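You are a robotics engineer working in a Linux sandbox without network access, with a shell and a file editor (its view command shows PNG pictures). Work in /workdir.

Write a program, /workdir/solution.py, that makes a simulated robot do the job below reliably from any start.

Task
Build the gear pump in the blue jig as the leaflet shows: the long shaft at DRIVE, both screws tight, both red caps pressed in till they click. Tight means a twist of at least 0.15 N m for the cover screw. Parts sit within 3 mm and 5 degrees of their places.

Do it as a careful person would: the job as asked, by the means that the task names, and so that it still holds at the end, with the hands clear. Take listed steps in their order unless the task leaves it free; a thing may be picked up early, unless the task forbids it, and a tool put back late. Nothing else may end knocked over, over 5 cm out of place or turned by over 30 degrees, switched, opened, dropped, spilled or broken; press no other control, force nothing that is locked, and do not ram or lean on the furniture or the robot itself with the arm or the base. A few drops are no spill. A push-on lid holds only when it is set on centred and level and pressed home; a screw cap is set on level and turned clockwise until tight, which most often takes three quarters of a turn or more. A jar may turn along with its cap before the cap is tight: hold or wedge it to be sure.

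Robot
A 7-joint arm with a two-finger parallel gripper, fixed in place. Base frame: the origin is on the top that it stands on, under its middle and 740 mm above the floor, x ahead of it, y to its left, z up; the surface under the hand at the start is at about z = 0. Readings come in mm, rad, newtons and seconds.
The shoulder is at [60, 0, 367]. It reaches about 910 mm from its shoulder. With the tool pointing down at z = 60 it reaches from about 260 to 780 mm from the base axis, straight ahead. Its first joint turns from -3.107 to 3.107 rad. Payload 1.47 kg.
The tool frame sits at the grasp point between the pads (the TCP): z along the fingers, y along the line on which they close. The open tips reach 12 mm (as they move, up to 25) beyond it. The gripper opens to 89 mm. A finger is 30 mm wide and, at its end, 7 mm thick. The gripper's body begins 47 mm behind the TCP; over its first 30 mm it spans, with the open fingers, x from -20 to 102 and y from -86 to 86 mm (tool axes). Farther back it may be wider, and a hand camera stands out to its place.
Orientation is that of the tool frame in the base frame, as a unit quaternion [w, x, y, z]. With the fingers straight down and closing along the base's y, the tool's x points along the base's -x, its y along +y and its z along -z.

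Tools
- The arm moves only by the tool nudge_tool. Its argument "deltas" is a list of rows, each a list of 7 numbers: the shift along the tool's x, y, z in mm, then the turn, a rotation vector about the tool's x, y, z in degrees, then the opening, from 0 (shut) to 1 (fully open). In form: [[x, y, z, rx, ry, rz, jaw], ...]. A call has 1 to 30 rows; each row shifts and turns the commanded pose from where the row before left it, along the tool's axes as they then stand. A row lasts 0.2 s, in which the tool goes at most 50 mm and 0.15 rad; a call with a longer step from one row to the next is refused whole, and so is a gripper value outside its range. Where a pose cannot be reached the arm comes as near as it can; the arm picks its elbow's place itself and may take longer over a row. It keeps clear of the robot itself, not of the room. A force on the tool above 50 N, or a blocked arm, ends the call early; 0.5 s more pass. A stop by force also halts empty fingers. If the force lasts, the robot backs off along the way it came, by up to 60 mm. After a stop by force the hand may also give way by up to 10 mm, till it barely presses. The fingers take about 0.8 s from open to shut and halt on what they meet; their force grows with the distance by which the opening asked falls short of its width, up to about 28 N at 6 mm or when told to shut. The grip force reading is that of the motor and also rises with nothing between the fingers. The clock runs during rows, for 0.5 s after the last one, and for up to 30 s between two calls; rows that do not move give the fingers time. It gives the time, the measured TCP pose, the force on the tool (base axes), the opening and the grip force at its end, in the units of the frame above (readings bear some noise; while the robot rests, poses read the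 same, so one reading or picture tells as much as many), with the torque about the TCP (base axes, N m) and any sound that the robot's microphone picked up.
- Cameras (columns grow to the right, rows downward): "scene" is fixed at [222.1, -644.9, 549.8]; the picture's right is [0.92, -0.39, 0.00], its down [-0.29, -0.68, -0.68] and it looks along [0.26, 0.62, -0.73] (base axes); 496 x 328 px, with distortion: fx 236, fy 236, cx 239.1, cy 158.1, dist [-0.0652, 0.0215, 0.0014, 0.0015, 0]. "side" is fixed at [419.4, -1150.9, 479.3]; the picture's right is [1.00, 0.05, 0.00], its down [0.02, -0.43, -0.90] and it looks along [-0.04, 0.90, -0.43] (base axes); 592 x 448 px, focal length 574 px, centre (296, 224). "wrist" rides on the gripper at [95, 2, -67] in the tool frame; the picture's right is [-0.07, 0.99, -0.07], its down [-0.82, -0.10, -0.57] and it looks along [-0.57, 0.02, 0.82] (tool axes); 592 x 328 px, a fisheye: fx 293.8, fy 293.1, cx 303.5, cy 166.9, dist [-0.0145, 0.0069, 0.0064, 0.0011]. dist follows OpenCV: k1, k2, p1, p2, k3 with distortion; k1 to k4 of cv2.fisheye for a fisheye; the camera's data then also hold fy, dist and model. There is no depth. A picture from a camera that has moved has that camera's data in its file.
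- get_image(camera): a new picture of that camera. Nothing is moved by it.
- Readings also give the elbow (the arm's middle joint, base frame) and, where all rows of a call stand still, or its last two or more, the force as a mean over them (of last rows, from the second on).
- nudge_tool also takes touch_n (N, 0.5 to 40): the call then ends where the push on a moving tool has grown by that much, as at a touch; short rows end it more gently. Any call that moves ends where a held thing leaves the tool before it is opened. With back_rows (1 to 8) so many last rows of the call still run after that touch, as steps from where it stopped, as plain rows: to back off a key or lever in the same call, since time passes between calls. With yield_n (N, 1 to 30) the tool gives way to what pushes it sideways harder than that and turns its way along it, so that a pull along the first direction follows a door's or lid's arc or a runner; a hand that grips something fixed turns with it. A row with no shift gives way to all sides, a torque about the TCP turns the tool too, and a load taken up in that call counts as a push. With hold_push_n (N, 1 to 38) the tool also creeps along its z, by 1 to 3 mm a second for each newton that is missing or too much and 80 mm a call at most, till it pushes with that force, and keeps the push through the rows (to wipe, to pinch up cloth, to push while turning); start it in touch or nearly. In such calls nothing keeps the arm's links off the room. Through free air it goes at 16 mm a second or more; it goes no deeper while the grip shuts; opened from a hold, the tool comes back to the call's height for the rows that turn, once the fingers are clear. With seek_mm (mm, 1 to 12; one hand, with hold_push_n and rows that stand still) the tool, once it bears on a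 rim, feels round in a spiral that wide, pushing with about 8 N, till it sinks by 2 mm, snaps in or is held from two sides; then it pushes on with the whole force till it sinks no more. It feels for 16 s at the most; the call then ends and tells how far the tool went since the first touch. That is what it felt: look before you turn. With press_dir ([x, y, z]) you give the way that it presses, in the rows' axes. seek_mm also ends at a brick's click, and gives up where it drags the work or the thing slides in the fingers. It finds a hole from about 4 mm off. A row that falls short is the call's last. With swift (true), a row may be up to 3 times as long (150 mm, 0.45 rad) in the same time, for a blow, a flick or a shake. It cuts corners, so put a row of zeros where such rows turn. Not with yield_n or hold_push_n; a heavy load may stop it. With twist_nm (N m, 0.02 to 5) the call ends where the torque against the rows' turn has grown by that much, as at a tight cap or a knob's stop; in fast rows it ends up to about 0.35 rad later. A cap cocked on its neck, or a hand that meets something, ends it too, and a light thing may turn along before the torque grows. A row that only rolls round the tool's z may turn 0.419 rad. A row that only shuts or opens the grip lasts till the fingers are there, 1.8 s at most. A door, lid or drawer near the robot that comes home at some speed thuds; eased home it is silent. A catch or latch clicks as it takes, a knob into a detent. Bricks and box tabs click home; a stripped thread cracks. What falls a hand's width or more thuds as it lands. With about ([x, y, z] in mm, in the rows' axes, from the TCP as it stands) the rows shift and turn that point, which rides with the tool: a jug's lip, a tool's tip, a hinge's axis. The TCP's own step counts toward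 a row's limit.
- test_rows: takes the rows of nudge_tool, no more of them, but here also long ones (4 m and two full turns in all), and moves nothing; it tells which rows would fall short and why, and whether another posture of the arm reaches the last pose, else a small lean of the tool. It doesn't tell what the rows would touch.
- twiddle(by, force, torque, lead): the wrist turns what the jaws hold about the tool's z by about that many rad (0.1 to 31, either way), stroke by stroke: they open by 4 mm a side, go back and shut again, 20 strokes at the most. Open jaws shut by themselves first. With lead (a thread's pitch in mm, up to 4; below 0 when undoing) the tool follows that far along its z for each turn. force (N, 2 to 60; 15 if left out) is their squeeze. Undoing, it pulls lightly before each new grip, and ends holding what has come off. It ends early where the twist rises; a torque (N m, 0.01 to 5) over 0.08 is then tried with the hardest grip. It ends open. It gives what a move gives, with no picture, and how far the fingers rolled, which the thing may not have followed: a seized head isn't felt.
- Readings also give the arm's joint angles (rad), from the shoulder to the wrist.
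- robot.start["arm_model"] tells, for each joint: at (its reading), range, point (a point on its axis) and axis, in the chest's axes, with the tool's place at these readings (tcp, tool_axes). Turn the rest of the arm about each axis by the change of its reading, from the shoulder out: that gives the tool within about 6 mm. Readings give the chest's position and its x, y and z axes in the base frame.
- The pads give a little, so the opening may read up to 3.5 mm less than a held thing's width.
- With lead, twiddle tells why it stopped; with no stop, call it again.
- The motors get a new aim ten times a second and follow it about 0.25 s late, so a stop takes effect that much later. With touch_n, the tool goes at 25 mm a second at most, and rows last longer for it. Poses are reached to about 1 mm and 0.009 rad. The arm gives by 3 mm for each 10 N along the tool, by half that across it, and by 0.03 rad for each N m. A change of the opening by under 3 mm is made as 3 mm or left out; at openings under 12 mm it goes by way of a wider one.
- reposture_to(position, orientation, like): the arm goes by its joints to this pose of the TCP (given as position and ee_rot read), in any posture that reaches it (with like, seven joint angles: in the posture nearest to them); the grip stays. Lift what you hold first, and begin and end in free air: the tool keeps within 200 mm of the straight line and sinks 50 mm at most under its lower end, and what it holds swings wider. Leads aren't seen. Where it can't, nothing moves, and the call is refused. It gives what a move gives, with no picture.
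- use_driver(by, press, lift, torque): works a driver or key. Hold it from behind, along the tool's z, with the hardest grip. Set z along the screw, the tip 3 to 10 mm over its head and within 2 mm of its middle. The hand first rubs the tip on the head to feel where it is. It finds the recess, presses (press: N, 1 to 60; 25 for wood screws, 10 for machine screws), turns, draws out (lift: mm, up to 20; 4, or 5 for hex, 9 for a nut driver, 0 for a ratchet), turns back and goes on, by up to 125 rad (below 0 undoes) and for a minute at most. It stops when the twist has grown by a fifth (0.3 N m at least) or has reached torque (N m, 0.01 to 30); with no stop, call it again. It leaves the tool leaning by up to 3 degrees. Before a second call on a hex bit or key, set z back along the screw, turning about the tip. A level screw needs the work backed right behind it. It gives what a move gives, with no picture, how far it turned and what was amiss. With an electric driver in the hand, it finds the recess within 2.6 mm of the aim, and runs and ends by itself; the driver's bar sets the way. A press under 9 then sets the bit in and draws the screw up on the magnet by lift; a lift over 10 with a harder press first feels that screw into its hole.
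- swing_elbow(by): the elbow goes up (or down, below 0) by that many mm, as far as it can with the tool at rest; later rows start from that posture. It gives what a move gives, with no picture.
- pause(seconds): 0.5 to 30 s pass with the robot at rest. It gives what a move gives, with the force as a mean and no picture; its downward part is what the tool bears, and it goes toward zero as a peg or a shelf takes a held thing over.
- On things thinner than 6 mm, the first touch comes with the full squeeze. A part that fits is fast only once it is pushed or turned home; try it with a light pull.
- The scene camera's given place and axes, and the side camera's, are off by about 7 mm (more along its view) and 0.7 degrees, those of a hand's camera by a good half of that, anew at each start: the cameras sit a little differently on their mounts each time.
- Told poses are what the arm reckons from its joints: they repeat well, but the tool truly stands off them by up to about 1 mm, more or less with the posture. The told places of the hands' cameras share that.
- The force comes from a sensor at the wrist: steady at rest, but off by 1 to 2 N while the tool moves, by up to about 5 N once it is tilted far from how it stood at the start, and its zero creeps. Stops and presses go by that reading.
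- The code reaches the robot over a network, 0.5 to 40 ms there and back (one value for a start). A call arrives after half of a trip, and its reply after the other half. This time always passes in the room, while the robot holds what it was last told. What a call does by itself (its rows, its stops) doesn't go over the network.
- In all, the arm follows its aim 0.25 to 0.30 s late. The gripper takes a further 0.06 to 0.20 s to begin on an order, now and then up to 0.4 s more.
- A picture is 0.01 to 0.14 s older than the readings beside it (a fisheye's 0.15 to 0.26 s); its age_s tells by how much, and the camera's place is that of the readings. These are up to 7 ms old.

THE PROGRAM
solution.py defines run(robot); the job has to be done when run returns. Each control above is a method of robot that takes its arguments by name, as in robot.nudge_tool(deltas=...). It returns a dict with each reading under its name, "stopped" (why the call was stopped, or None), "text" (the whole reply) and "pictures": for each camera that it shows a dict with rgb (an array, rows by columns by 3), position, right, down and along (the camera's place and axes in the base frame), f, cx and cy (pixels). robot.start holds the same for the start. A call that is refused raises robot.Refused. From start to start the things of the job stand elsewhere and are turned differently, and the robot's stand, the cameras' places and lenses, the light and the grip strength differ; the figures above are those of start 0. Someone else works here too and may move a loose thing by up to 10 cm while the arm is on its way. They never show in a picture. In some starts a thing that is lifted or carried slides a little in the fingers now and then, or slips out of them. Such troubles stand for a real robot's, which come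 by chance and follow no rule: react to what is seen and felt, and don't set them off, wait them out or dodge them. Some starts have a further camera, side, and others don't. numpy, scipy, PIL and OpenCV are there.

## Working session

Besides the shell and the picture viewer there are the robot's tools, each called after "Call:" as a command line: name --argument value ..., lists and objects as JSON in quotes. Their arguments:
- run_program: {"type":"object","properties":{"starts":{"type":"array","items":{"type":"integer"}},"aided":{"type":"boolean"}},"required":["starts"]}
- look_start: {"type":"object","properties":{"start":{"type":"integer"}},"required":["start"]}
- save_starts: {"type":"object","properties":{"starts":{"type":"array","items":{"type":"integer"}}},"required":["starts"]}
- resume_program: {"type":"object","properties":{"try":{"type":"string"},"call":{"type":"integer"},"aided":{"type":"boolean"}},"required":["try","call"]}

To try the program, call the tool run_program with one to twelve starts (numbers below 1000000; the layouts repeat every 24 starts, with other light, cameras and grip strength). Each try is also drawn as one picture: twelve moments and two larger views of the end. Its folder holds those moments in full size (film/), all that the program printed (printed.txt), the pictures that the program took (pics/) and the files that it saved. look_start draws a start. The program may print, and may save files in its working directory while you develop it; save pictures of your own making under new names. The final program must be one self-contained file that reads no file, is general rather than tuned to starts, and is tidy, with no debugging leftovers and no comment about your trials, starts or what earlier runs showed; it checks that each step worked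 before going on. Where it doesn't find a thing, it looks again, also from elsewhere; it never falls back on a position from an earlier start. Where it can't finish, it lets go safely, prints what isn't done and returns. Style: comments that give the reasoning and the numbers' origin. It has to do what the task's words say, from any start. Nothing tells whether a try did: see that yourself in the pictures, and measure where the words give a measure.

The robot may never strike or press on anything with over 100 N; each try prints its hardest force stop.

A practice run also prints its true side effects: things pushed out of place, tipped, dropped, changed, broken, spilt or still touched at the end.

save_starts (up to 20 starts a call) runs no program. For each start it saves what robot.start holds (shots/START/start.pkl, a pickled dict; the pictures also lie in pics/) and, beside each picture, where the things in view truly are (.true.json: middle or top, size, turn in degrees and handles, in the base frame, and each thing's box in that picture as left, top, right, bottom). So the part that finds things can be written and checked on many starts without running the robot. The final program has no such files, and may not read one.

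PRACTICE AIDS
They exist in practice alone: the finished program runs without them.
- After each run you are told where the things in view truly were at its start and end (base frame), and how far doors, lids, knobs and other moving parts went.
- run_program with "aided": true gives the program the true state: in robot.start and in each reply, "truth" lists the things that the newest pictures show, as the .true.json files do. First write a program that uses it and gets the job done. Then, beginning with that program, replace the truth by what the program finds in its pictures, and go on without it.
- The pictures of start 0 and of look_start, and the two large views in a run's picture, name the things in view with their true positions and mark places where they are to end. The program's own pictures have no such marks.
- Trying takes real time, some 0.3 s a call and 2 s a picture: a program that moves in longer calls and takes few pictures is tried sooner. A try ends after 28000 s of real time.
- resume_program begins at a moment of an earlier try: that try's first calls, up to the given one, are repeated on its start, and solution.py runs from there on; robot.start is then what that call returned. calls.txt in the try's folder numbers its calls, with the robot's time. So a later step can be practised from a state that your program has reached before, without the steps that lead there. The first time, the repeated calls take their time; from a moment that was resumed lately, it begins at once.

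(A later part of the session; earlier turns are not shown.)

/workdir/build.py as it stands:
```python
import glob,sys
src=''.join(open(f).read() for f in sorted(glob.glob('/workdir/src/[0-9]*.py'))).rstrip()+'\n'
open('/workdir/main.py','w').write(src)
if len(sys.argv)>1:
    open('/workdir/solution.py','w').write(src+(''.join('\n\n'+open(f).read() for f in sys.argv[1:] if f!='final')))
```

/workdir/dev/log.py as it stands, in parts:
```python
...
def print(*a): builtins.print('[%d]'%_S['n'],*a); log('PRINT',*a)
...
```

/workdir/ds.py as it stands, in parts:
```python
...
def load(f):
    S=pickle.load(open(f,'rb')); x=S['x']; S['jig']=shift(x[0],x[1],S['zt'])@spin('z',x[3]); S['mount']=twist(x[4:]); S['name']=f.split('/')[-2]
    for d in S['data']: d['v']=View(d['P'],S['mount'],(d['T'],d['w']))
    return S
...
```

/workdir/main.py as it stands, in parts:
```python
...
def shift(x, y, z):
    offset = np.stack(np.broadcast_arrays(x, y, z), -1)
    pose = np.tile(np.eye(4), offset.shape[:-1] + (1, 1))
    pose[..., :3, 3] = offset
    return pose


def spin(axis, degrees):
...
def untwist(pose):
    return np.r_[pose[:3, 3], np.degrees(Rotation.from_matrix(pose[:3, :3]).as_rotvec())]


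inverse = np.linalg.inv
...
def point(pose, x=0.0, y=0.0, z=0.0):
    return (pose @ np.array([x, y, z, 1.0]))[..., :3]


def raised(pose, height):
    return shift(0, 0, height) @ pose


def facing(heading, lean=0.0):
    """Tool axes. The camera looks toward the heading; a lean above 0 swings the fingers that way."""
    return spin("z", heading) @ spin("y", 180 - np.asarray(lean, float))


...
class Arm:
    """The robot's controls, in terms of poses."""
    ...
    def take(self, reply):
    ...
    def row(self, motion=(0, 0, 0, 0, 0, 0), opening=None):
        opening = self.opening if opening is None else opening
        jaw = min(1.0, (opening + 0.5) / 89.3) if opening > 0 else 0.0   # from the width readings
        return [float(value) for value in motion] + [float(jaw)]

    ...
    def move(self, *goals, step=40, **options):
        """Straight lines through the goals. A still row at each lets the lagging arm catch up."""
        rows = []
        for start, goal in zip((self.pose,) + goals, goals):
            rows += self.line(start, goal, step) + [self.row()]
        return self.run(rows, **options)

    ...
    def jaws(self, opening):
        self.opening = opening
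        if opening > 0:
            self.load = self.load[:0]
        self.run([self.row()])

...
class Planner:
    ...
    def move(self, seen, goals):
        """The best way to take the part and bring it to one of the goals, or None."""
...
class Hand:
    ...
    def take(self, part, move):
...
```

```bash
cd /workdir && ./lg '022*' 747 1440 | grep -v jaws | grep "tighten \[" | grep -v "w 2" | awk '{printf "%s:%s ",$1,$(NF-2)}'; echo; ./lg '022*' 1060 1075; python3 rl.py '022*' 211 233 368 403 586 650
```

```text
753:-0.01 757:-0.03 761:-0.02 765:-0.01 769:-0.04 773:-0.04 777:-0.02 781:-0.03 785:-0.03 789:-0.03 793:-0.04 797:-0.03 801:-0.03 805:-0.04 809:-0.03 813:-0.02 817:-0.04 821:-0.03 825:-0.02 829:-0.01 833:-0.03 837:-0.03 841:-0.01 845:-0.04 849:-0.03 853:-0.02 857:-0.03 861:-0.02 865:-0.04 869:-0.04 873:-0.02 877:-0.05 881:-0.04 885:-0.02 889:-0.03 893:-0.04 897:-0.04 901:-0.02 905:-0.04 909:-0.03 913:-0.05 917:-0.03 921:-0.04 925:-0.05 929:-0.05 933:-0.05 937:-0.02 941:0.08 945:0.09 949:0.11 953:0.09 957:0.09 961:0.10 965:0.07 969:0.08 973:0.06 977:0.07 981:0.09 985:0.07 989:0.03 993:0.04 997:0.05 1001:0.04 1005:0.06 1009:0.04 1013:0.07 1017:0.05 1021:0.03 1025:0.06 1029:0.05 1033:0.04 1037:0.05 1041:0.03 1045:0.03 1049:0.03 1053:0.06 1057:0.03 1061:0.02 1065:0.01 1069:0.04 1073:0.06 1077:0.00 1081:0.01 1085:0.02 1089:0.03 1102:0.02 1106:0.03 1110:0.01 1114:-0.01 1118:0.01 1122:0.02 1126:0.00 1130:0.01 1134:0.01 1138:0.00 1142:0.00 1146:0.00 1150:0.04 1154:0.01 1158:-0.01 1162:-0.11 1166:-0.02 1170:-0.01 1174:0.00 1178:-0.01 1182:0.04 1186:-0.03 1190:-0.01 1194:-0.02 1198:-0.02 1202:-0.03 1206:0.00 1210:-0.01 1214:0.02 1218:0.00 1222:-0.03 1226:-0.04 1230:-0.03 1234:-0.04 1238:-0.01 1242:0.00 1246:-0.02 1250:0.02 1254:-0.01 1258:-0.02 1262:-0.01 1266:-0.02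 1270:0.00 1274:-0.03 1278:-0.01 1282:-0.01 1286:0.00 1290:0.00 1294:-0.01 1298:-0.01 1302:-0.01 1306:-0.02 1310:-0.02 1314:-0.01 1318:-0.02 1322:-0.02 1326:-0.01 1330:-0.01 1334:-0.01 1338:-0.02 1342:-0.02 1346:-0.01 1350:-0.01 1354:-0.02 1358:-0.01 1362:-0.02 1366:-0.03 1370:-0.03 1374:-0.02 1378:-0.03 1382:-0.03 1386:-0.04 1390:-0.04 1394:-0.03 1398:-0.02 1402:-0.04 1406:-0.01 1410:-0.06 1414:-0.04 1418:-0.03 1422:-0.04 1426:-0.05 1430:-0.04 1434:-0.04 1438:-0.05 
1060 1289.0 secure/tighten/jaws [33.4 -16.5 78.9] F [1.1 -0.3 0.3] Tz -0.02 w 13.2 
1061 1290.5 secure/tighten [33.4 -17. 79.2] F [-0.1 0. 0.8] Tz 0.02 w 11.6 
1062 1291.4 secure/tighten/jaws [33.4 -17. 79.1] F [0. -0.2 0.6] Tz -0.03 w 20.8 
1063 1292.9 secure/tighten [33.4 -16.7 78.7] F [-0.4 0.2 0.2] Tz -0.04 w 20.8 
1064 1294.0 secure/tighten/jaws [33.4 -16.5 78.7] F [0.6 0.1 0.2] Tz -0.02 w 13.2 
1065 1295.2 secure/tighten [33.3 -16.8 79.1] F [0.2 0.1 1.] Tz 0.01 w 11.6 
1066 1296.1 secure/tighten/jaws [33.3 -17.1 78.9] F [-0.3 -0.5 0.3] Tz -0.03 w 20.8 
1067 1297.6 secure/tighten [33.1 -16.7 78.4] F [-0.1 -0.2 0.4] Tz -0.03 w 20.8 
1068 1298.7 secure/tighten/jaws [32.9 -16.5 78.1] F [0.1 -0.2 0.1] Tz -0.02 w 13.2 
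1069 1300.2 secure/tighten [32.8 -16.8 78.9] F [-1.4 0.5 3.2] Tz 0.04 w 11.6 
1070 1301.2 secure/tighten/jaws [32.9 -16.6 77.6] F [-0.3 -0.2 0.5] Tz -0.03 w 20.8 
1071 1302.7 secure/tighten [33.3 -17.4 79.2] F [-0.2 0.2 0.1] Tz -0.03 w 20.8 
1072 1303.8 secure/tighten/jaws [33.5 -16.9 79.3] F [1.9 0.7 0.3] Tz -0.04 w 13.2 
1073 1305.5 secure/tighten [33.6 -17.2 79.4] F [0.4 0.5 -0.2] Tz 0.06 w 11.6 
1074 1306.4 secure/tighten/jaws [33.5 -17.3 79.3] F [-0.2 -0.2 -0.1] Tz -0.04 w 20.8 
1075 1307.9 secure/tighten [33.3 -17.7 78.7] F [0.1 0. -0.1] Tz -0.04 w 20.8 
```

View /workdir/v/a.png

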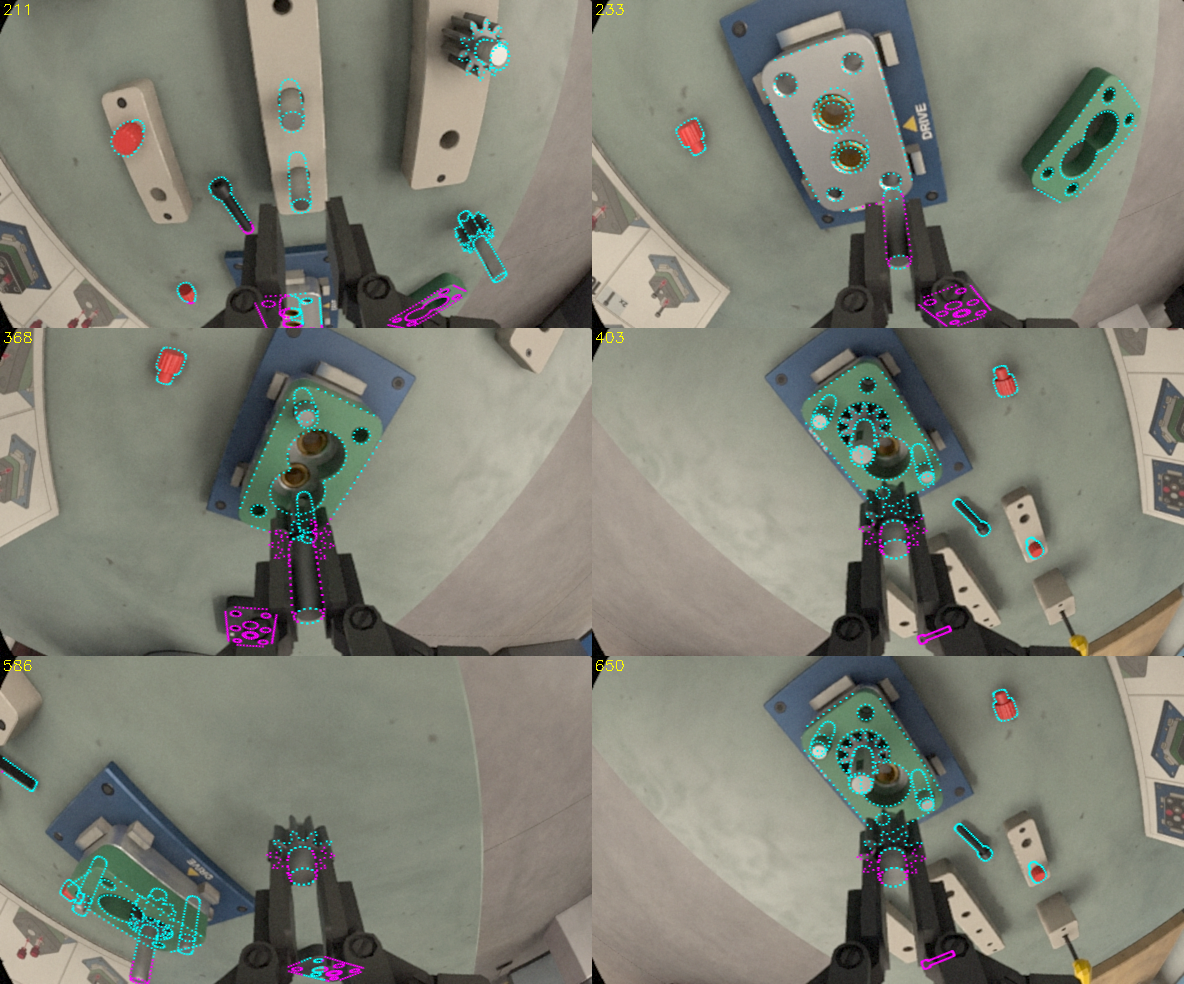

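```bash
cd /workdir && for r in 013 014 015 016 017; do echo "== $r $(head -1 runs/${r}_start0/calls.txt) .. $(tail -1 runs/${r}_start0/calls.txt)"; grep -c . runs/${r}_start0/printed.txt; grep -n "twiddle" runs/${r}_start0/calls.txt | tr '\n' ' '; done; grep -l twiddle runs/01*/solution.py
```

```text
== 013 1 3.7 s reposture_to .. 348 439.6 s get_image
65
303:303 380.5 s twiddle 304:304 382.5 s twiddle == 014 1 3.7 s reposture_to .. 350 551.9 s pause
33
303:303 440.5 s twiddle 304:304 481.4 s twiddle == 015 1 3.7 s reposture_to .. 449 772.9 s nudge_tool
79
303:303 440.8 s twiddle 304:304 500.4 s twiddle == 016 1 3.7 s reposture_to .. 424 742.1 s nudge_tool
78
303:303 440.5 s twiddle 304:304 481.4 s twiddle == 017 1 3.7 s reposture_to .. 431 671.2 s nudge_tool
120
303:303 440.5 s twiddle 304:304 481.4 s twiddle runs/011_start0/solution.py
runs/012_start0/solution.py
runs/013_start0/solution.py
runs/014_start0/solution.py
```

```bash
cd /workdir && sed -n '/^def run/,$p' runs/014_start0/solution.py | cut -c1-200 | head -40; cut -c1-260 runs/014_start0/printed.txt | head -34; echo; sed -n '/^def run/,$p' runs/015_start0/solution.py | cut -c1-200 | head -30;  cut -c1-150 runs/015_start0/printed.txt | head -40
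```

```text
def run(robot):
    a=X(robot); Y=JY+180; R=down(Y)
    ax=axis(-33,85); c=np.array([445,-400,4.9])
    hT,aT=lying(a,c-8*ax,ax,0,8,0,'shank')
    ax2=axis(-60,85); Rg=down(120,0); tgt=J(20,-115,-5.1)
    a.mv(tgt-Rg@hT+[0,0,160],Rg); a.mv(tgt-Rg@hT+[0,0,20],Rg); a.mv(tgt-Rg@hT-[0,0,3],Rg,step=4,touch_n=2,tag='set'); a.grip(jw(22)); a.dz(60)
    hT,aT=lying(a,tgt+28*ax2,ax2,8,13,6,'screw')
    insert(a,hT,aT,33,-16,'s1')
    z=a.p[2]; a.dz(4); a.grip(jw(24)); a.mv(J(33,-16,z-10-7),R,step=3,touch_n=5,tag='around')
    for k in range(2):
        a.take(robot.twiddle(by=31,force=28,torque=.3,lead=1.25)); a.rep('twiddle')
        a.jaw=jw(a.o['width'])
    a.dz(40,still=2); a.pic('s1_in')
    a.grip(0); a.mv(J(33,-16,53+24),R,step=3,touch_n=3,tag='head'); zh=a.p[2]-24.2; a.dz(100)
    # far screw by its ends
    ax=axis(-142,85); c=np.array([480,-621,4.9]); Rg=down(128,-15)
    corner=Rg@np.array([-15,0,tip(48)]); p=c-Rg@np.array([-9,0,19]); p[2]=1.0-corner[2]
    a.pst(p+[0,0,150],Rg); a.mv(p+[0,0,50],Rg,jaw=jw(60),still=2); a.pic('far_pre')
    a.mv(p,Rg,step=4,touch_n=3,tag='far'); a.grip(0); a.rep('grip'); cT=a.R.T@(c-a.p); aT=a.R.T@ax
    a.dz(30,step=10); a.dz(130,still=2); a.pic('far_held'); a.rep('lifted')
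    Rg=down(128+82,-15); a.pst(tgt-Rg@cT+[0,0,150],Rg); a.mv(tgt-Rg@cT+[0,0,20],Rg); a.mv(tgt-Rg@cT-[0,0,3],Rg,step=4,touch_n=2,tag='set'); a.grip(jw(60)); a.dz(60)
    hT,aT=lying(a,tgt+20*ax2,ax2,20,13,9,'screw2')
    insert(a,hT,aT,-33,16,'s2')
    a.dz(30); a.wait()
table    J [116.13  23.47  15.  ] F [-0.29  0.28  0.9 ] T [-0.03, -0.03, -0.02] w 20.4 0.0 t 326.3 stopped in row 17: TOUCH
grip     J [116.42  23.19  16.  ] F [0.28 0.29 0.2 ] T [0.02, 0.07, -0.02] w 6.4 27.6 t 328.6 
head in tool [ 0.37 -1.03 21.8 ] axis [ 1.   -0.01 -0.09]
lifted   J [116.85  23.2  175.9 ] F [-0.29  0.13  0.1 ] T [-0.04, -0.02, -0.01] w 6.4 27.4 t 331.8 
set      J [  18.66 -116.31   15.6 ] F [-0.36  0.06  0.7 ] T [-0.01, -0.02, -0.02] w 6.4 27.3 t 337.6 stopped in row 7: TOUCH
table    J [  44.32 -121.74   16.9 ] F [-0.08  0.49  0.9 ] T [-0.02, 0.06, -0.01] w 24.8 0.0 t 347.6 stopped in row 17: TOUCH
grip     J [  44.25 -121.82   17.7 ] F [0.42 0.15 0.3 ] T [0.03, 0.06, 0.0] w 12.8 28.3 t 349.8 
head in tool [ 5.57 -0.85 19.77] axis [ 0.97 -0.   -0.23]
lifted   J [  43.89 -121.61  177.  ] F [-0.06 -0.36  0.2 ] T [0.03, -0.05, -0.02] w 12.8 28.0 t 353.2 
lean -76.87906634580827 [-0.  0.  1.]
refused, splitting it found no way there; nothing moved
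above    J [ 33.68 -36.62 101.7 ] F [-0.48 -0.51  0.3 ] T [-0.05, 0.04, -0.1] w 12.8 28.2 t 360.9 
down     J [ 33.47 -36.41  93.6 ] F [-0.21 -0.08  0.1 ] T [-0.03, 0.03, -0.06] w 12.8 27.8 t 362.6 stopped in row 6: TOUCH
tip [ 32.51 -15.96  50.51]
head     J [ 33.29 -15.9   89.1 ] F [0.2 0.5 0.7] T [0.02, 0.06, -0.01] w 0.0 22.6 t 374.4 stopped in row 7: TOUCH
around   J [ 33.57 -15.89  82.1 ] F [-0.43  0.13  0.6 ] T [-0.04, -0.02, -0.01] w 24.0 0.1 t 378.2 
twiddle  J [ 32.72 -15.91  78.  ] F [0.13 0.29 0.2 ] T [0.0, 0.05, -0.02] w 20.0 0.1 t 440.5 fingers rolled: 19.199 | strokes: 7
twiddle  J [ 32.72 -16.06  78.3 ] F [-0.01  0.42  0.  ] T [-0.03, 0.04, -0.02] w 40.0 0.0 t 481.4 fingers rolled: 5.411 | strokes: 4 | stopped: the twist at the wrist rose to the torque asked for
head     J [ 32.79 -15.98  84.2 ] F [0.06 0.36 0.6 ] T [0.03, 0.05, -0.02] w 0.0 21.8 t 488.6 stopped in row 19: TOUCH
far      J [ 312.77 -101.65   16.7 ] F [-0.14 -0.    0.3 ] T [0.01, 0.0, -0.03] w 60.0 0.0 t 498.3 
grip     J [ 312.77 -101.65   16.7 ] F [0.28 0.29 0.6 ] T [0.05, 0.08, -0.04] w 48.4 27.9 t 499.6 
lifted   J [ 311.99 -101.59  176.4 ] F [ 0.13  0.29 -0.1 ] T [-0.01, 0.05, -0.04] w 48.4 27.5 t 503.1 
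set      J [  22.   -110.79   16.3 ] F [0.07 0.21 0.5 ] T [-0.01, 0.04, -0.03] w 48.4 27.1 t 510.6 stopped in row 7: TOUCH
table    J [  36.63 -119.66   18.6 ] F [-0.36  0.35  1.  ] T [-0.01, 0.01, 0.01] w 25.2 0.1 t 522.4 stopped in row 17: TOUCH
grip     J [  36.42 -119.73   19.5 ] F [-0.22  0.35  0.2 ] T [-0.03, 0.02, 0.0] w 12.8 27.8 t 524.6 
head in tool [10.42 -0.83 20.54] axis [ 0.91 -0.   -0.42]
mv       J [  36.13 -119.31   49.5 ] F [-0.84 -0.44  0.  ] T [-0.02, -0.12, -0.05] w 0.0 20.5 t 525.8 stopped in row 4: the held thing left the tool; the commanded pose is now the measured one
lifted   J [  35.91 -119.11  179.6 ] F [-0.14 -0.14  0.2 ] T [0.01, -0.03, -0.02] w 0.0 20.5 t 527.7 
lean -65.1974603125443 [-0.  0.  1.]
above    J [-32.15  -6.07 102.4 ] F [ 0.21 -0.07  0.4 ] T [-0.02, 0.05, -0.01] w 0.0 21.0 t 533.9 
down     J [-32.34  -6.85  84.  ] F [0.21 0.08 0.5 ] T [-0.03, 0.07, -0.01] w 0.0 20.5 t 536.8 
tip [-33.02  16.13  40.83]
head     J [-32.37  16.28  77.2 ] F [0.35 0.36 0.6 ] T [0.01, 0.08, -0.02] w 0.0 22.7 t 549.9 

def run(robot):
    a=X(robot); Y=JY+180; R=down(Y)
    ax2=axis(-60,85); tgt=J(20,-115,-5.1)
    a.dz(60)
    hT,aT=lying(a,tgt-0*ax2,ax2,0,8,0,'screw2'); tipT=hT-24*aT; x,y=-33,16; n='s2'
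    lean=-np.degrees(np.arctan2(aT[0],-aT[2])); Ri=down(JY-130,lean); print('lean',lean,Ri@aT)
    a.pst(J(x,y,140)-Ri@tipT,Ri); a.mv(J(x,y,53+6)-Ri@tipT,Ri,still=2,tag='above'); a.pic(n+'_above'); a.pic(n+'_above_s','side')
    a.mv(J(x,y,53-6)-Ri@tipT,Ri,step=2,touch_n=3,tag='down',still=2); print('tip',JR.T@(a.p+a.R@tipT-JC))
    a.grip(jw(20)); a.rep('open'); a.dz(50,still=2); a.pic(n+'_rel')
    R2=down(JY+142+30)
    a.dz(60); a.pst(J(x,y,150),R2); a.mv(J(x,y,105),R2,jaw=0,still=3); a.pic(n+'_top')
    a.mv(J(x,y,53+24),R2,step=3,touch_n=3,tag='head')
    a.dz(4); a.grip(jw(20)); a.mv(J(x,y,53.5+25+1.5),R2,step=3,touch_n=5,tag='around')
    o=jw(20); z=[0]*5
    stroke=[z+[0,0]]+[z+[20,0]]*3+[z+[0,0]]+[z+[0,o]]+[z+[-20,o]]*3+[z+[0,o]]
    for k in range(10):
        r=a.take(robot.nudge_tool(deltas=stroke*3,twist_nm=.1)); a.jaw=o; a.rep('strokes'); print(np.degrees(Rot.from_matrix(R2.T@a.R).as_rotvec()))
        if r['stopped'] and k>4: break
        if r['stopped']: a.grip(o); a.mv(J(x,y,53.5+25+1.5),R2)
    a.grip(o); a.mv(J(x,y,53.5+25+1.5),R2); a.grip(0); a.rep('grip')
    for k in range(14):
        a.take(robot.nudge_tool(deltas=[z+[4,0]])); a.rep('roll'); print(np.degrees(Rot.from_matrix(R2.T@a.R).as_rotvec()))
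        if abs(a.o['wrist_torque'][2])>.6: break
    a.grip(o); a.dz(30); a.grip(0); a.mv(J(x,y,53+24),R2,step=3,touch_n=3,tag='head'); a.dz(100)
    ax=axis(-50,90)
    hT,aT=lying(a,np.array([425,-273,8])+4*ax,ax,5,16,-8,'cap1'); tipT=hT-14*aT
    lean=-np.degrees(np.arctan2(aT[0],-aT[2])); Ri=down(JY-90,lean); print('lean',lean,Ri@aT)
    a.pst(J(0,-17,140)-Ri@tipT,Ri); a.mv(J(0,-17,53+5)-Ri@tipT,Ri,still=2,tag='above'); a.pic('cap1_above'); a.pic('cap1_above_s','side')
    a.mv(J(0,-17,53-6)-Ri@tipT,Ri,step=2,touch_n=4,tag='down',still=2); print('tip',JR.T@(a.p+a.R@tipT-JC)); a.pic('cap1_down')
    a.grip(jw(23)); a.rep('open'); a.dz(50,still=2); a.pic('cap1_rel')
table    J [  20.81 -114.5    27.6 ] F [0.57 0.01 1.6 ] T [0.03, 0.02, -0.03] w 20.0 0.1 t 579.0 stopped in row 14: TOUCH
grip     J [  20.17 -114.3    28.2 ] F [ 0.08 -0.21  0.8 ] T [0.06, -0.02, -0.02] w 0.0 22.4 t 581.2 
head in tool [ 0.    0.72 33.3 ] axis [ 1.   -0.   -0.09]
lifted   J [  20.19 -115.29  188.4 ] F [0.13 0.43 0.2 ] T [-0.01, 0.06, -0.03] w 0.0 23.2 t 584.5 
lean -84.99999999839473 [-0.  0.  1.]
above    J [-55.16  -8.15  85.9 ] F [ 0.23 -0.63  0.8 ] T [0.0, 0.12, 0.03] w 0.0 22.1 t 591.1 
down     J [-54.44  -8.84  74.2 ] F [ 0.23 -0.77  0.7 ] T [0.0, 0.1, 0.04] w 0.0 22.6 t 593.5 
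tip [-32.54  16.37  47.56]
open     J [-54.44  -8.84  74.2 ] F [ 0.23 -0.63  0.8 ] T [0.0, 0.12, 0.02] w 20.0 0.0 t 594.8 
head     J [-33.01  16.33  77.8 ] F [0.13 0.29 0.7 ] T [0.01, 0.05, -0.02] w 0.0 22.9 t 606.2 
around   J [-32.58  16.06  79.8 ] F [-0.    0.14  0.5 ] T [0.0, 0.02, -0.02] w 20.0 0.0 t 609.4 
strokes  J [-32.71  15.35  79.3 ] F [ 0.36 -0.06  0.3 ] T [0.06, 0.03, -0.03] w 20.0 0.0 t 618.8 
[-0.2   0.1   0.11]
strokes  J [-32.5   15.57  79.4 ] F [0.21 0.08 0.4 ] T [0.04, 0.04, -0.02] w 20.0 0.0 t 628.3 
[0.05 0.1  0.11]
strokes  J [-32.5   15.42  79.5 ] F [0.07 0.07 0.2 ] T [0.01, 0.02, -0.02] w 20.0 0.1 t 637.7 
[-0.1   0.05  0.21]
strokes  J [-32.72  15.77  79.6 ] F [0.07 0.07 0.  ] T [0.02, 0.02, -0.02] w 20.0 0.0 t 647.4 
[0.15 0.05 0.32]
strokes  J [-32.71  15.63  80.2 ] F [-0.07 -0.21  0.5 ] T [0.04, -0.02, -0.02] w 20.0 0.1 t 656.9 
[-0.15  0.21  0.21]
strokes  J [-32.57  15.35  79.4 ] F [-0.22  0.35  0.3 ] T [-0.04, 0.02, -0.02] w 20.0 0.1 t 666.3 
[0.05 0.1  0.11]
strokes  J [-32.3   15.92  80.1 ] F [-0.    0.14  0.5 ] T [0.01, 0.02, -0.02] w 20.0 0.1 t 675.8 
[0.   0.26 0.11]
strokes  J [-33.08  16.4   79.4 ] F [-0.    0.14  0.3 ] T [0.01, 0.02, -0.02] w 20.0 0.1 t 685.0 
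[-0.1   0.05  0.11]
strokes  J [-32.5   15.71  79.3 ] F [-0.07 -0.07  0.3 ] T [0.02, -0.01, -0.03] w 20.0 0.0 t 694.7 
[-0.2  0.1 -0.2]
strokes  J [-32.59  16.34  79.5 ] F [0.  0.  0.5] T [0.03, 0.01, -0.02] w 20.0 0.0 t 704.1 
[-0.26  0.   -0.04]
grip     J [-33.42  15.47  80.4 ] F [ 0.07 -0.07  0.4 ] T [0.04, 0.0, -0.03] w 0.0 22.5 t 707.3 
roll     J [-33.42  15.62  80.4 ] F [0.  0.  0.2] T [0.03, 0.01, -0.03] w 0.0 22.4 t 708.0 
[0.41 0.3  3.85]
roll     J [-33.34  15.4   80.4 ] F [0.28 0.15 0.1 ] T [0.05, 0.05, -0.02] w 0.0 22.4 t 708.7 
[0.41 0.3  7.96]
roll     J [-33.34  15.4   80.3 ] F [-0.07  0.07 -0.1 ] T [0.0, 0.01, -0.02] w 0.0 23.1 t 709.4 
[ 0.41  0.3  12.19]
roll     J [-33.34  15.4   80.3 ] F [ 0.14  0.   -0.2 ] T [0.04, 0.03, -0.03] w 0.0 22.8 t 710.2 
[ 0.31  0.36 16.16]
```

```bash
cd /workdir && sed -n '/^def run/,$p' runs/017_start0/solution.py | cut -c1-200 | head -24; cut -c1-130 runs/017_start0/printed.txt | sed -E 's/  +/ /g' | head -70 | cut -c1-100 | awk 'NR%2==1'; ls runs/014_start0
```

```text
def run(robot):
    a=X(robot); a.dz(100); zh=60
    Rk=down(134,-8); hc=np.array([608.4,-500,108]); p=hc-Rk[:,2]*15
    a.pst(p+[0,0,80],Rk); a.mv(p+[0,0,45],Rk,jaw=jw(36),still=3)
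    a.mv(p,Rk,step=5,touch_n=6); a.grip(0); a.rep('key grip'); pk,Rk=a.p,a.R
    tipT=a.R.T@(np.array([608.4,-500,4])-a.p); aT=a.R.T@[0,0,-1.]; print(tipT,aT); tipT[1]=0; aT[1]=0
    a.dz(70,step=10,still=2); a.pic('key_held'); a.dz(40); a.rep('lifted')
    Rs=down(134+60,-np.degrees(np.arctan2(-aT[0],aT[2]))); print(Rs@aT)
    def t(): print('   tip',JR.T@(a.p+a.R@tipT-JC),np.degrees(Rot.from_matrix(a.R@Rs.T).as_rotvec()))
    a.mv(J(33,-16,110)-Rs@tipT,Rs)
    for n,(dx,dy) in enumerate([(0,0),(1.5,0),(0,-2.5)]):
        a.mv(J(32.7+dx,-16.2+dy,zh+4)-Rs@tipT,Rs,still=2); t()
        if n==0: a.pic('key_above')
        a.mv(J(32.7+dx,-16.2+dy,zh-7)-Rs@tipT,Rs,step=1.5,touch_n=3,tag='key down',still=2); t()
        for k in range(9):
            o=a.take(robot.nudge_tool(deltas=[[0,0,0,*map(float,aT*2),0]]*5,about=[float(x) for x in tipT],hold_push_n=5,press_dir=[float(x) for x in aT],twist_nm=.2)); a.rep('turn'); t()
            if o['stopped'] or abs(o['wrist_torque'][2])>.2: break
        for k in range(8):
            if abs(a.o['wrist_torque'][2])>.3+.1*n: break
            o=a.take(robot.nudge_tool(deltas=[[0,0,0,*map(float,aT*1),0]],about=[float(x) for x in tipT])); a.rep('tight'); t()
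        o=a.take(robot.nudge_tool(deltas=[[0,0,0,*map(float,aT*-3),0]],about=[float(x) for x in tipT])); a.rep('ease'); t()
        a.dz(12,step=4,tag='out',still=2); a.pic('key_out%d'%n)
    a.dz(60,step=10); a.mv(pk+[0,0,110],Rk); a.mv(pk+[0,0,60],Rk,still=2); a.pic('key_back'); a.mv(pk-[0,0,2],Rk,step=4,touch_n=4,tag='key home'); print(a.p-pk); a.grip(jw(36)); a.dz(70)
key grip J [308.04 75.49 113.3 ] F [0.07 0.07 0.8 ] T [0.06, 0.0, -0.02] w 18.0 28.1 t 581.4 
lifted J [307.9 75.77 223.7 ] F [-0.06 -0.36 -0.4 ] T [0.04, -0.04, -0.02] w 18.0 27.9 t 585.0 
 tip [ 32.47 -16.59 63.8 ] [-0.02 0.24 -0.06]
 tip [ 32.5 -16.65 63.8 ] [ 0.09 0.26 -0.05]
 tip [ 33.74 -15.77 63.82] [-0.04 -0.4 -9.75]
 tip [ 33.42 -15.76 64.01] [ 0.08 -0.04 -19.63]
 tip [ 33.2 -15.62 64.01] [ 0.26 -0.09 -29.77]
 tip [ 33.22 -15.58 64. ] [ 0.27 0.13 -39.82]
 tip [ 33.18 -15.1 63.8 ] [ 0.41 0.3 -49.94]
 tip [ 33.29 -15.08 63.7 ] [ 0.06 0.23 -59.88]
 tip [ 32.86 -15.13 63.91] [ 0.18 -0.2 -69.43]
 tip [ 33.05 -15.39 63.9 ] [ 0.74 0.08 -79.65]
 tip [ 33.32 -15.23 63.9 ] [ 0.24 0.43 -89.83]
 tip [ 33.45 -15.14 63.9 ] [ 0.44 0.28 -90.71]
 tip [ 33.55 -14.91 63.9 ] [ 0.54 0.11 -91.85]
 tip [ 33.17 -14.84 63.7 ] [ 0.49 0.04 -92.91]
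 tip [ 33.22 -14.93 63.7 ] [ 0.68 0.02 -93.79]
 tip [ 33.4 -14.8 63.71] [ 0.77 -0.16 -94.84]
 tip [ 33.34 -14.88 63.7 ] [ 0.52 0.28 -95.86]
 tip [ 33.58 -15.07 63.8 ] [ 0.86 0.14 -96.8 ]
 tip [ 33.63 -14.91 63.61] [ 0.45 -0.23 -97.79]
 tip [ 33.4 -15.34 63.6 ] [ 0.24 -0.09 -94.87]
 tip [ 34.55 -16.34 63.71] [ 0.01 -0.1 0.05]
 tip [ 34.28 -15.71 63.71] [ 0.12 -0.09 0.17]
 tip [ 34.84 -15.3 63.71] [ -0.04 -0.16 -10.1 ]
 tip [ 34.85 -15.18 63.71] [ 0.12 -0.04 -20.2 ]
 tip [ 34.77 -15.41 63.7 ] [ 0.25 0.15 -30.11]
 tip [ 34.58 -15.53 63.81] [ -0.06 -0.03 -39.85]
 tip [ 34.33 -15.41 63.8 ] [ 0.18 0.26 -50.1 ]
 tip [ 34.75 -15.35 63.8 ] [ 0.32 0.26 -60.12]
 tip [ 34.6 -15.36 63.9 ] [ 0.07 0.13 -70.21]
 tip [ 34.44 -15.42 63.9 ] [ 0.36 0.27 -79.93]
 tip [ 34.92 -15.34 63.9 ] [ 0.32 0.03 -90.3 ]
 tip [ 34.93 -15.55 63.9 ] [ 0.25 -0.02 -91.13]
 tip [ 34.79 -15.67 63.9 ] [ 0.31 -0.06 -92.02]
calls.txt
far_held.pkl
far_held.png
far_pre.pkl
far_pre.png
film
film.png
pics
printed.txt
s1_above.pkl
s1_above.png
s1_in.pkl
s1_in.png
s1_rel.pkl
s1_rel.png
s1_top.pkl
s1_top.png
s2_above.pkl
s2_above.png
s2_rel.pkl
s2_rel.png
s2_top.pkl
s2_top.png
screw2_held.pkl
screw2_held.png
screw2_pre.pkl
screw2_pre.png
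screw_held.pkl
screw_held.png
screw_pre.pkl
screw_pre.png
shank_held.pkl
shank_held.png
shank_pre.pkl
shank_pre.png
solution.py
```

```bash
cd /workdir && cat > dev/x1.py <<'E'
import pickle
np.set_printoptions(precision=2, suppress=True, linewidth=200)
class RS:
    def __init__(s,r):
        s.r=r; s.start=pickle.load(open('/workdir/runs/022_start0/start.pkl','rb')); s.Refused=r.Refused
    def __getattr__(s,n):
        def c(**k): s.o=getattr(s.r,n)(**k); return s.o
        return c
def run(robot):
    r=RS(robot); a=Arm(r); a.take(robot.start); a.opening=20
    home=shift(*point(a.pose))@facing(134); home=raised(home,0.8)
    def rep(t): print(t,'ang %.1f'%untwist(inverse(home)@a.pose)[5],'F',a.force,'Tz %.2f w %.1f ff %.1f t %.0f'%(a.torque[2],a.width,r.o['finger_force'],r.o['time']),a.stopped[:60])
    a.move(home); rep('home')
    for k in range(5):
        a.move(home@spin('z',-60)); a.jaws(0); s=a.run([a.row((0,0,0,0,0,10))]*12,twist_nm=.08); rep('stroke'); a.jaws(20)
        if s: break
    for tw,deg,n in ((.12,3,8),(.15,3,8),(.18,3,8),(.18,10,4),(.18,1,15),(.21,3,8),(.21,23,2),(.25,3,8)):
        a.move(home); a.jaws(0); rep('  shut'); a.run([a.row((0,0,0,0,0,deg))]*n,twist_nm=tw); rep('tw %.2f deg %d'%(tw,deg)); a.jaws(20)
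    a.move(home); a.jaws(40); a.jaws(0); a.run([a.row()]*5); rep('wide shut')
    for k in range(8): a.run([a.row((0,0,0,0,0,2))]); rep('  roll')
    a.jaws(20); a.move(home)
    for tq in (.2,.3):
        a.take(r.twiddle(by=.6,force=60,torque=tq,lead=1.25)); rep('twiddle'); print(r.o['text'][-200:]); a.opening=20; a.move(home)
E
python3 build.py dev/x1.py
```

```text
(no output)
```

Call:
resume_program --try "014_start0" --call 303

```text
start 0: the program ran to its end; ended at 535 s after 71 calls; force stops 1, the hardest at 50 N; side effects: none; picture: runs/023_start0/film.png
truly, at the start (base frame, mm): pump end plate middle [342.0, -153.0, 9.0], turned 149.0 degrees; pump housing middle [196.0, -393.0, 9.0], turned -89.0 degrees; drive gear middle [283.0, -495.0, 34.0], turned 156.0 degrees; idler gear middle [419.0, -570.0, 27.0], turned -46.0 degrees; pump cover middle [159.0, -193.0, 9.0], turned -30.0 degrees; bearing bush middle [317.0, -226.0, 7.0], turned 28.0 degrees; pump dowel middle [435.0, -456.0, 25.0], turned -46.0 degrees; bearing bush middle [330.0, -565.0, 7.0], turned -9.0 degrees; pump dowel middle [466.0, -488.0, 25.0], turned -46.0 degrees; cover screw middle [445.0, -400.0, 5.0], turned -140.0 degrees; cover screw middle [480.0, -621.0, 5.0], turned 113.0 degrees; port cap middle [425.0, -273.0, 8.0], turned 129.0 degrees; port cap middle [525.0, -420.0, 18.0], turned -46.0 degrees; leaflet middle [598.0, -152.0, 132.0], turned -40.0 degrees; yellow hex key middle [608.0, -500.0, 62.0], turned -46.0 degrees
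truly, at the end (base frame, mm): pump end plate middle [340.0, -328.0, 19.0], turned 134.0 degrees; pump housing middle [340.0, -328.0, 37.0], turned -46.0 degrees; drive gear middle [331.0, -319.0, 50.0], turned 157.0 degrees; idler gear middle [349.0, -337.0, 37.0], turned -50.0 degrees; pump cover middle [340.0, -328.0, 55.0], turned -46.0 degrees; bearing bush middle [331.0, -319.0, 21.0], turned 29.0 degrees; pump dowel middle [306.0, -315.0, 35.0], turned -45.0 degrees; bearing bush middle [349.0, -337.0, 21.0], turned -9.0 degrees; pump dowel middle [375.0, -340.0, 36.0], turned -47.0 degrees; cover screw middle [351.0, -363.0, 47.0], turned 163.0 degrees; cover screw middle [480.0, -621.0, 5.0], turned 113.0 degrees; port cap middle [425.0, -273.0, 8.0], turned 129.0 degrees; port cap middle [525.0, -420.0, 18.0], turned -46.0 degrees; yellow hex key middle [608.0, -500.0, 62.0], turned -46.0 degrees; leaflet middle [598.0, -152.0, 132.0], turned -40.0 degrees
t 449 
stroke ang -130.2 F [-0.2  0.   0.4] Tz -0.03 w 12.8 ff 28.5 t 452 
stroke ang -130.2 F [ 0.  -0.1  0.5] Tz -0.03 w 12.8 ff 28.3 t 456 
stroke ang -130.2 F [ 0.2 -0.1  0.1] Tz -0.02 w 12.8 ff 28.4 t 460 
  shut ang -130.2 F [ 0.2 -0.3  0.3] Tz -0.02 w 12.8 ff 28.0 t 462 
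tw 0.12 deg 3 ang -130.2 F [ 0.  -0.2  0.1] Tz -0.03 w 12.8 ff 27.8 t 463 
  shut ang -130.2 F [ 0.2 -0.3  0.3] Tz -0.02 w 12.8 ff 28.1 t 466 
tw 0.15 deg 3 ang -130.2 F [0.1 0.1 0.1] Tz -0.02 w 12.8 ff 28.1 t 466 
  shut ang -130.2 F [ 0.5 -0.3  0.4] Tz -0.02 w 12.8 ff 27.2 t 470 
tw 0.18 deg 3 ang -130.2 F [ 0.4 -0.1  0.6] Tz -0.02 w 12.8 ff 27.5 t 470 
  shut ang -130.2 F [ 0.  -0.1  0.4] Tz -0.03 w 12.8 ff 27.7 t 473 
tw 0.18 deg 10 ang -130.2 F [ 0.1 -0.1  0.5] Tz -0.02 w 12.8 ff 27.4 t 474 
  shut ang -130.2 F [0.4 0.2 0.2] Tz -0.02 w 12.8 ff 27.5 t 477 
tw 0.18 deg 1 ang -128.8 F [-0.4 -3.3 -2.7] Tz 0.00 w 13.2 ff 27.6 t 481 
  shut ang -128.7 F [-2.4 -0.1  1.6] Tz -0.04 w 11.6 ff 27.5 t 484 
tw 0.21 deg 3 ang -128.7 F [-2.5 -0.2  1.4] Tz -0.03 w 11.6 ff 27.9 t 485 
  shut ang -128.8 F [-1.7 -0.3  1.5] Tz -0.04 w 11.6 ff 28.2 t 488 
tw 0.21 deg 23 ang -128.7 F [-2.  -0.8  1.4] Tz -0.03 w 11.6 ff 27.9 t 488 
  shut ang -128.7 F [-1.5  0.2  1.1] Tz -0.05 w 11.6 ff 27.9 t 491 
tw 0.25 deg 3 ang -128.7 F [-1.6  0.   1.3] Tz -0.03 w 11.6 ff 27.9 t 492 
wide shut ang -128.7 F [-2.4 -0.3  1.3] Tz -0.03 w 11.6 ff 27.9 t 498 
  roll ang -128.6 F [-2.9 -1.4  0.4] Tz -0.02 w 11.6 ff 27.8 t 499 
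  roll ang -128.4 F [-4.5 -1.9  0.5] Tz -0.03 w 11.6 ff 27.5 t 499 
  roll ang -128.4 F [-3.1 -1.7  0.3] Tz -0.02 w 11.6 ff 28.2 t 500 
  roll ang -128.4 F [-2.9 -2.  -1.4] Tz -0.02 w 11.6 ff 27.6 t 501 
  roll ang -128.4 F [-4.2 -2.7 -1.3] Tz -0.03 w 11.6 ff 27.5 t 502 
  roll ang -128.2 F [-5.9 -1.5 -0.7] Tz -0.02 w 11.6 ff 27.8 t 502 
  roll ang -128.0 F [-4.1 -1.  -3.5] Tz -0.02 w 11.6 ff 28.5 t 503 
  roll ang -128.0 F [-4.5 -1.2 -3.5] Tz -0.02 w 11.6 ff 28.1 t 504 
twiddle ang -154.3 F [-0.1  0.3 -0.2] Tz -0.03 w 18.8 ff 0.0 t 519 
08]
elbow: [330.9, 32.1, 485.1]
chest position: [-0.1, 0.1, 367.0]
chest axes: [[1.0, 0.0, 0.0], [0.0, 1.0, 0.0], [0.0, 0.0, 1.0]]
stops so far: 1, the hardest at 50 N
fingers rolled: 0.593
strokes: 1
twiddle ang -154.1 F [0.2 0.  0.4] Tz -0.03 w 21.2 ff 0.0 t 534 
27]
elbow: [323.9, 27.0, 500.9]
chest position: [-0.1, 0.1, 367.0]
chest axes: [[1.0, 0.0, 0.0], [0.0, 1.0, 0.0], [0.0, 0.0, 1.0]]
stops so far: 1, the hardest at 50 N
fingers rolled: 0.593
strokes: 1
```

```bash
cd /workdir; head -4 runs/023_start0/printed.txt | cut -c1-200; sed -n 300,310p runs/023_start0/calls.txt
```

```text
home ang -130.2 F [ 0.3 -0.6  0.6] Tz -0.02 w 20.0 ff 0.0 t 442 
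stroke ang -130.2 F [0.7 0.1 0.7] Tz -0.03 w 12.8 ff 27.7 t 445 
stroke ang -130.2 F [0.1 0.  0.5] Tz -0.02 w 12.8 ff 27.9 t 449 
stroke ang -130.2 F [-0.2  0.   0.4] Tz -0.03 w 12.8 ff 28.5 t 452 
300 375.4 s nudge_tool
301 376.8 s nudge_tool
302 378.3 s nudge_tool
303 440.7 s twiddle
304 442.1 s nudge_tool
305 442.8 s nudge_tool
306 444.0 s nudge_tool
307 444.7 s nudge_tool
308 446.1 s nudge_tool
309 446.9 s nudge_tool
310 448.2 s nudge_tool
```

```bash
cd /workdir && sed -i 's/    a.move(home); rep(.home.)/    print(a.posture); a.run([a.row((0,0,0,0,0,-23))]*10); a.move(home); rep("home"); print(a.posture)/' dev/x1.py && sed -i "s/print(r.o\['text'\]\[-200:\])/print(r.o['text'].split('fingers rolled')[-1])/" dev/x1.py && python3 build.py dev/x1.py
```

```text
(no output)
```

Call:
resume_program --try "014_start0" --call 303

```text
start 0: the program ran to its end; ended at 549 s after 64 calls; force stops 0; side effects: none; picture: runs/024_start0/film.png
truly, at the start (base frame, mm): pump end plate middle [342.0, -153.0, 9.0], turned 149.0 degrees; pump housing middle [196.0, -393.0, 9.0], turned -89.0 degrees; drive gear middle [283.0, -495.0, 34.0], turned 156.0 degrees; idler gear middle [419.0, -570.0, 27.0], turned -46.0 degrees; pump cover middle [159.0, -193.0, 9.0], turned -30.0 degrees; bearing bush middle [317.0, -226.0, 7.0], turned 28.0 degrees; pump dowel middle [435.0, -456.0, 25.0], turned -46.0 degrees; bearing bush middle [330.0, -565.0, 7.0], turned -9.0 degrees; pump dowel middle [466.0, -488.0, 25.0], turned -46.0 degrees; cover screw middle [445.0, -400.0, 5.0], turned -140.0 degrees; cover screw middle [480.0, -621.0, 5.0], turned 113.0 degrees; port cap middle [425.0, -273.0, 8.0], turned 129.0 degrees; port cap middle [525.0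, -420.0, 18.0], turned -46.0 degrees; leaflet middle [598.0, -152.0, 132.0], turned -40.0 degrees; yellow hex key middle [608.0, -500.0, 62.0], turned -46.0 degrees
truly, at the end (base frame, mm): pump end plate middle [340.0, -328.0, 19.0], turned 133.0 degrees; pump housing middle [339.0, -328.0, 37.0], turned -47.0 degrees; drive gear middle [331.0, -318.0, 50.0], turned 156.0 degrees; pump cover middle [339.0, -327.0, 55.0], turned -47.0 degrees; pump dowel middle [374.0, -341.0, 36.0], turned -49.0 degrees; cover screw middle [351.0, -363.0, 46.0], turned -114.0 degrees; cover screw middle [480.0, -621.0, 5.0], turned 113.0 degrees; port cap middle [425.0, -273.0, 8.0], turned 129.0 degrees; port cap middle [525.0, -420.0, 18.0], turned -46.0 degrees; yellow hex key middle [608.0, -500.0, 62.0], turned -46.0 degrees; leaflet middle [598.0, -152.0, 132.0], turned -40.0 degrees
[-0.01  0.67 -0.85  2.2   0.88  0.66  2.8 ]
home ang 0.3 F [-0.9  0.8  2.9] Tz -0.01 w 20.0 ff 0.0 t 445 
[-0.64  0.45 -0.24  2.25  0.23  0.46 -0.25]
stroke ang 60.3 F [ 0.6 -3.5  0.2] Tz -0.01 w 12.8 ff 27.9 t 451 
stroke ang 60.1 F [-0.5 -0.9  0.3] Tz -0.04 w 12.8 ff 28.5 t 461 
stroke ang 36.6 F [ 0.2 -0.2  0.3] Tz -0.12 w 12.8 ff 27.7 t 469 stopped in row 12: the torque grew by the amount asked; the 
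  shut ang 0.0 F [0.2 0.1 0.5] Tz -0.03 w 13.2 ff 27.9 t 473 
tw 0.12 deg 3 ang 24.0 F [0.5 0.3 0.5] Tz -0.01 w 11.6 ff 28.0 t 476 
  shut ang -0.2 F [0.  0.2 0.6] Tz -0.03 w 13.2 ff 27.9 t 480 
tw 0.15 deg 3 ang 23.9 F [0.1 0.5 0.9] Tz -0.05 w 11.6 ff 27.6 t 482 
  shut ang 0.0 F [0.4 0.2 0.3] Tz -0.01 w 13.2 ff 27.4 t 486 
tw 0.18 deg 3 ang 24.0 F [0.6 0.5 0.3] Tz -0.02 w 11.6 ff 27.8 t 488 
  shut ang 0.1 F [0.8 0.3 0.1] Tz -0.02 w 13.2 ff 28.1 t 491 
tw 0.18 deg 10 ang 30.2 F [0.9 0.2 0.4] Tz -0.09 w 11.6 ff 27.8 t 493 stopped in row 4: the torque grew by the amount asked; the c
  shut ang -0.4 F [ 0.1 -0.2  0.2] Tz -0.02 w 13.2 ff 27.5 t 497 
tw 0.18 deg 1 ang 14.7 F [0.7 0.4 0.4] Tz -0.03 w 12.8 ff 27.6 t 501 
  shut ang 0.3 F [ 0.  -0.4  0.2] Tz -0.02 w 13.2 ff 27.9 t 504 
tw 0.21 deg 3 ang 24.2 F [0.  0.5 2. ] Tz -0.06 w 12.0 ff 27.9 t 506 
  shut ang -0.2 F [0.3 0.  0.2] Tz -0.02 w 13.2 ff 28.0 t 510 
tw 0.21 deg 23 ang 40.7 F [ 1.  -0.8  0.4] Tz 0.03 w 11.6 ff 27.7 t 511 stopped in row 2: the torque grew by the amount asked; the c
  shut ang 0.0 F [-0.1 -0.9  0.2] Tz -0.02 w 13.2 ff 27.3 t 515 
tw 0.25 deg 3 ang 23.9 F [0.6 0.4 1.1] Tz -0.04 w 12.4 ff 27.6 t 518 
wide shut ang 0.2 F [ 0.2 -0.8  0.3] Tz -0.01 w 13.2 ff 28.0 t 524 
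  roll ang 2.0 F [ 0.3 -0.4  0.2] Tz 0.10 w 13.2 ff 27.7 t 525 
  roll ang 4.1 F [ 0.  -0.1  0.8] Tz 0.08 w 13.2 ff 27.6 t 526 
  roll ang 6.0 F [-0.1  0.3  0.8] Tz 0.07 w 13.2 ff 27.7 t 527 
  roll ang 7.7 F [-0.4 -0.2  0.4] Tz 0.08 w 13.2 ff 28.1 t 527 
  roll ang 10.2 F [-0.3 -0.4  0.8] Tz 0.06 w 13.2 ff 28.1 t 528 
  roll ang 12.3 F [0.5 0.1 0.7] Tz 0.04 w 13.2 ff 28.0 t 529 
  roll ang 14.2 F [0.1 0.2 0.5] Tz 0.03 w 13.2 ff 27.6 t 530 
  roll ang 16.3 F [-0.1  0.9  3.2] Tz 0.01 w 13.2 ff 27.8 t 530 
twiddle ang 34.5 F [-0.3 -0.2  0.5] Tz -0.02 w 20.8 ff 0.0 t 539 
: 0.593
strokes: 1
twiddle ang 34.3 F [0.3 0.4 0.8] Tz -0.02 w 20.8 ff 0.1 t 547 
: 0.593
strokes: 1
```

```bash
cd /workdir; head -24 runs/024_start0/printed.txt | cut -c1-150
```

```text
[-0.01  0.67 -0.85  2.2   0.88  0.66  2.8 ]
home ang 0.3 F [-0.9  0.8  2.9] Tz -0.01 w 20.0 ff 0.0 t 445 
[-0.64  0.45 -0.24  2.25  0.23  0.46 -0.25]
stroke ang 60.3 F [ 0.6 -3.5  0.2] Tz -0.01 w 12.8 ff 27.9 t 451 
stroke ang 60.1 F [-0.5 -0.9  0.3] Tz -0.04 w 12.8 ff 28.5 t 461 
stroke ang 36.6 F [ 0.2 -0.2  0.3] Tz -0.12 w 12.8 ff 27.7 t 469 stopped in row 12: the torque grew by the amount asked; the 
  shut ang 0.0 F [0.2 0.1 0.5] Tz -0.03 w 13.2 ff 27.9 t 473 
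tw 0.12 deg 3 ang 24.0 F [0.5 0.3 0.5] Tz -0.01 w 11.6 ff 28.0 t 476 
  shut ang -0.2 F [0.  0.2 0.6] Tz -0.03 w 13.2 ff 27.9 t 480 
tw 0.15 deg 3 ang 23.9 F [0.1 0.5 0.9] Tz -0.05 w 11.6 ff 27.6 t 482 
  shut ang 0.0 F [0.4 0.2 0.3] Tz -0.01 w 13.2 ff 27.4 t 486 
tw 0.18 deg 3 ang 24.0 F [0.6 0.5 0.3] Tz -0.02 w 11.6 ff 27.8 t 488 
  shut ang 0.1 F [0.8 0.3 0.1] Tz -0.02 w 13.2 ff 28.1 t 491 
tw 0.18 deg 10 ang 30.2 F [0.9 0.2 0.4] Tz -0.09 w 11.6 ff 27.8 t 493 stopped in row 4: the torque grew by the amount asked; the c
  shut ang -0.4 F [ 0.1 -0.2  0.2] Tz -0.02 w 13.2 ff 27.5 t 497 
tw 0.18 deg 1 ang 14.7 F [0.7 0.4 0.4] Tz -0.03 w 12.8 ff 27.6 t 501 
  shut ang 0.3 F [ 0.  -0.4  0.2] Tz -0.02 w 13.2 ff 27.9 t 504 
tw 0.21 deg 3 ang 24.2 F [0.  0.5 2. ] Tz -0.06 w 12.0 ff 27.9 t 506 
  shut ang -0.2 F [0.3 0.  0.2] Tz -0.02 w 13.2 ff 28.0 t 510 
tw 0.21 deg 23 ang 40.7 F [ 1.  -0.8  0.4] Tz 0.03 w 11.6 ff 27.7 t 511 stopped in row 2: the torque grew by the amount asked; the c
  shut ang 0.0 F [-0.1 -0.9  0.2] Tz -0.02 w 13.2 ff 27.3 t 515 
tw 0.25 deg 3 ang 23.9 F [0.6 0.4 1.1] Tz -0.04 w 12.4 ff 27.6 t 518 
wide shut ang 0.2 F [ 0.2 -0.8  0.3] Tz -0.01 w 13.2 ff 28.0 t 524 
  roll ang 2.0 F [ 0.3 -0.4  0.2] Tz 0.10 w 13.2 ff 27.7 t 525 
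```

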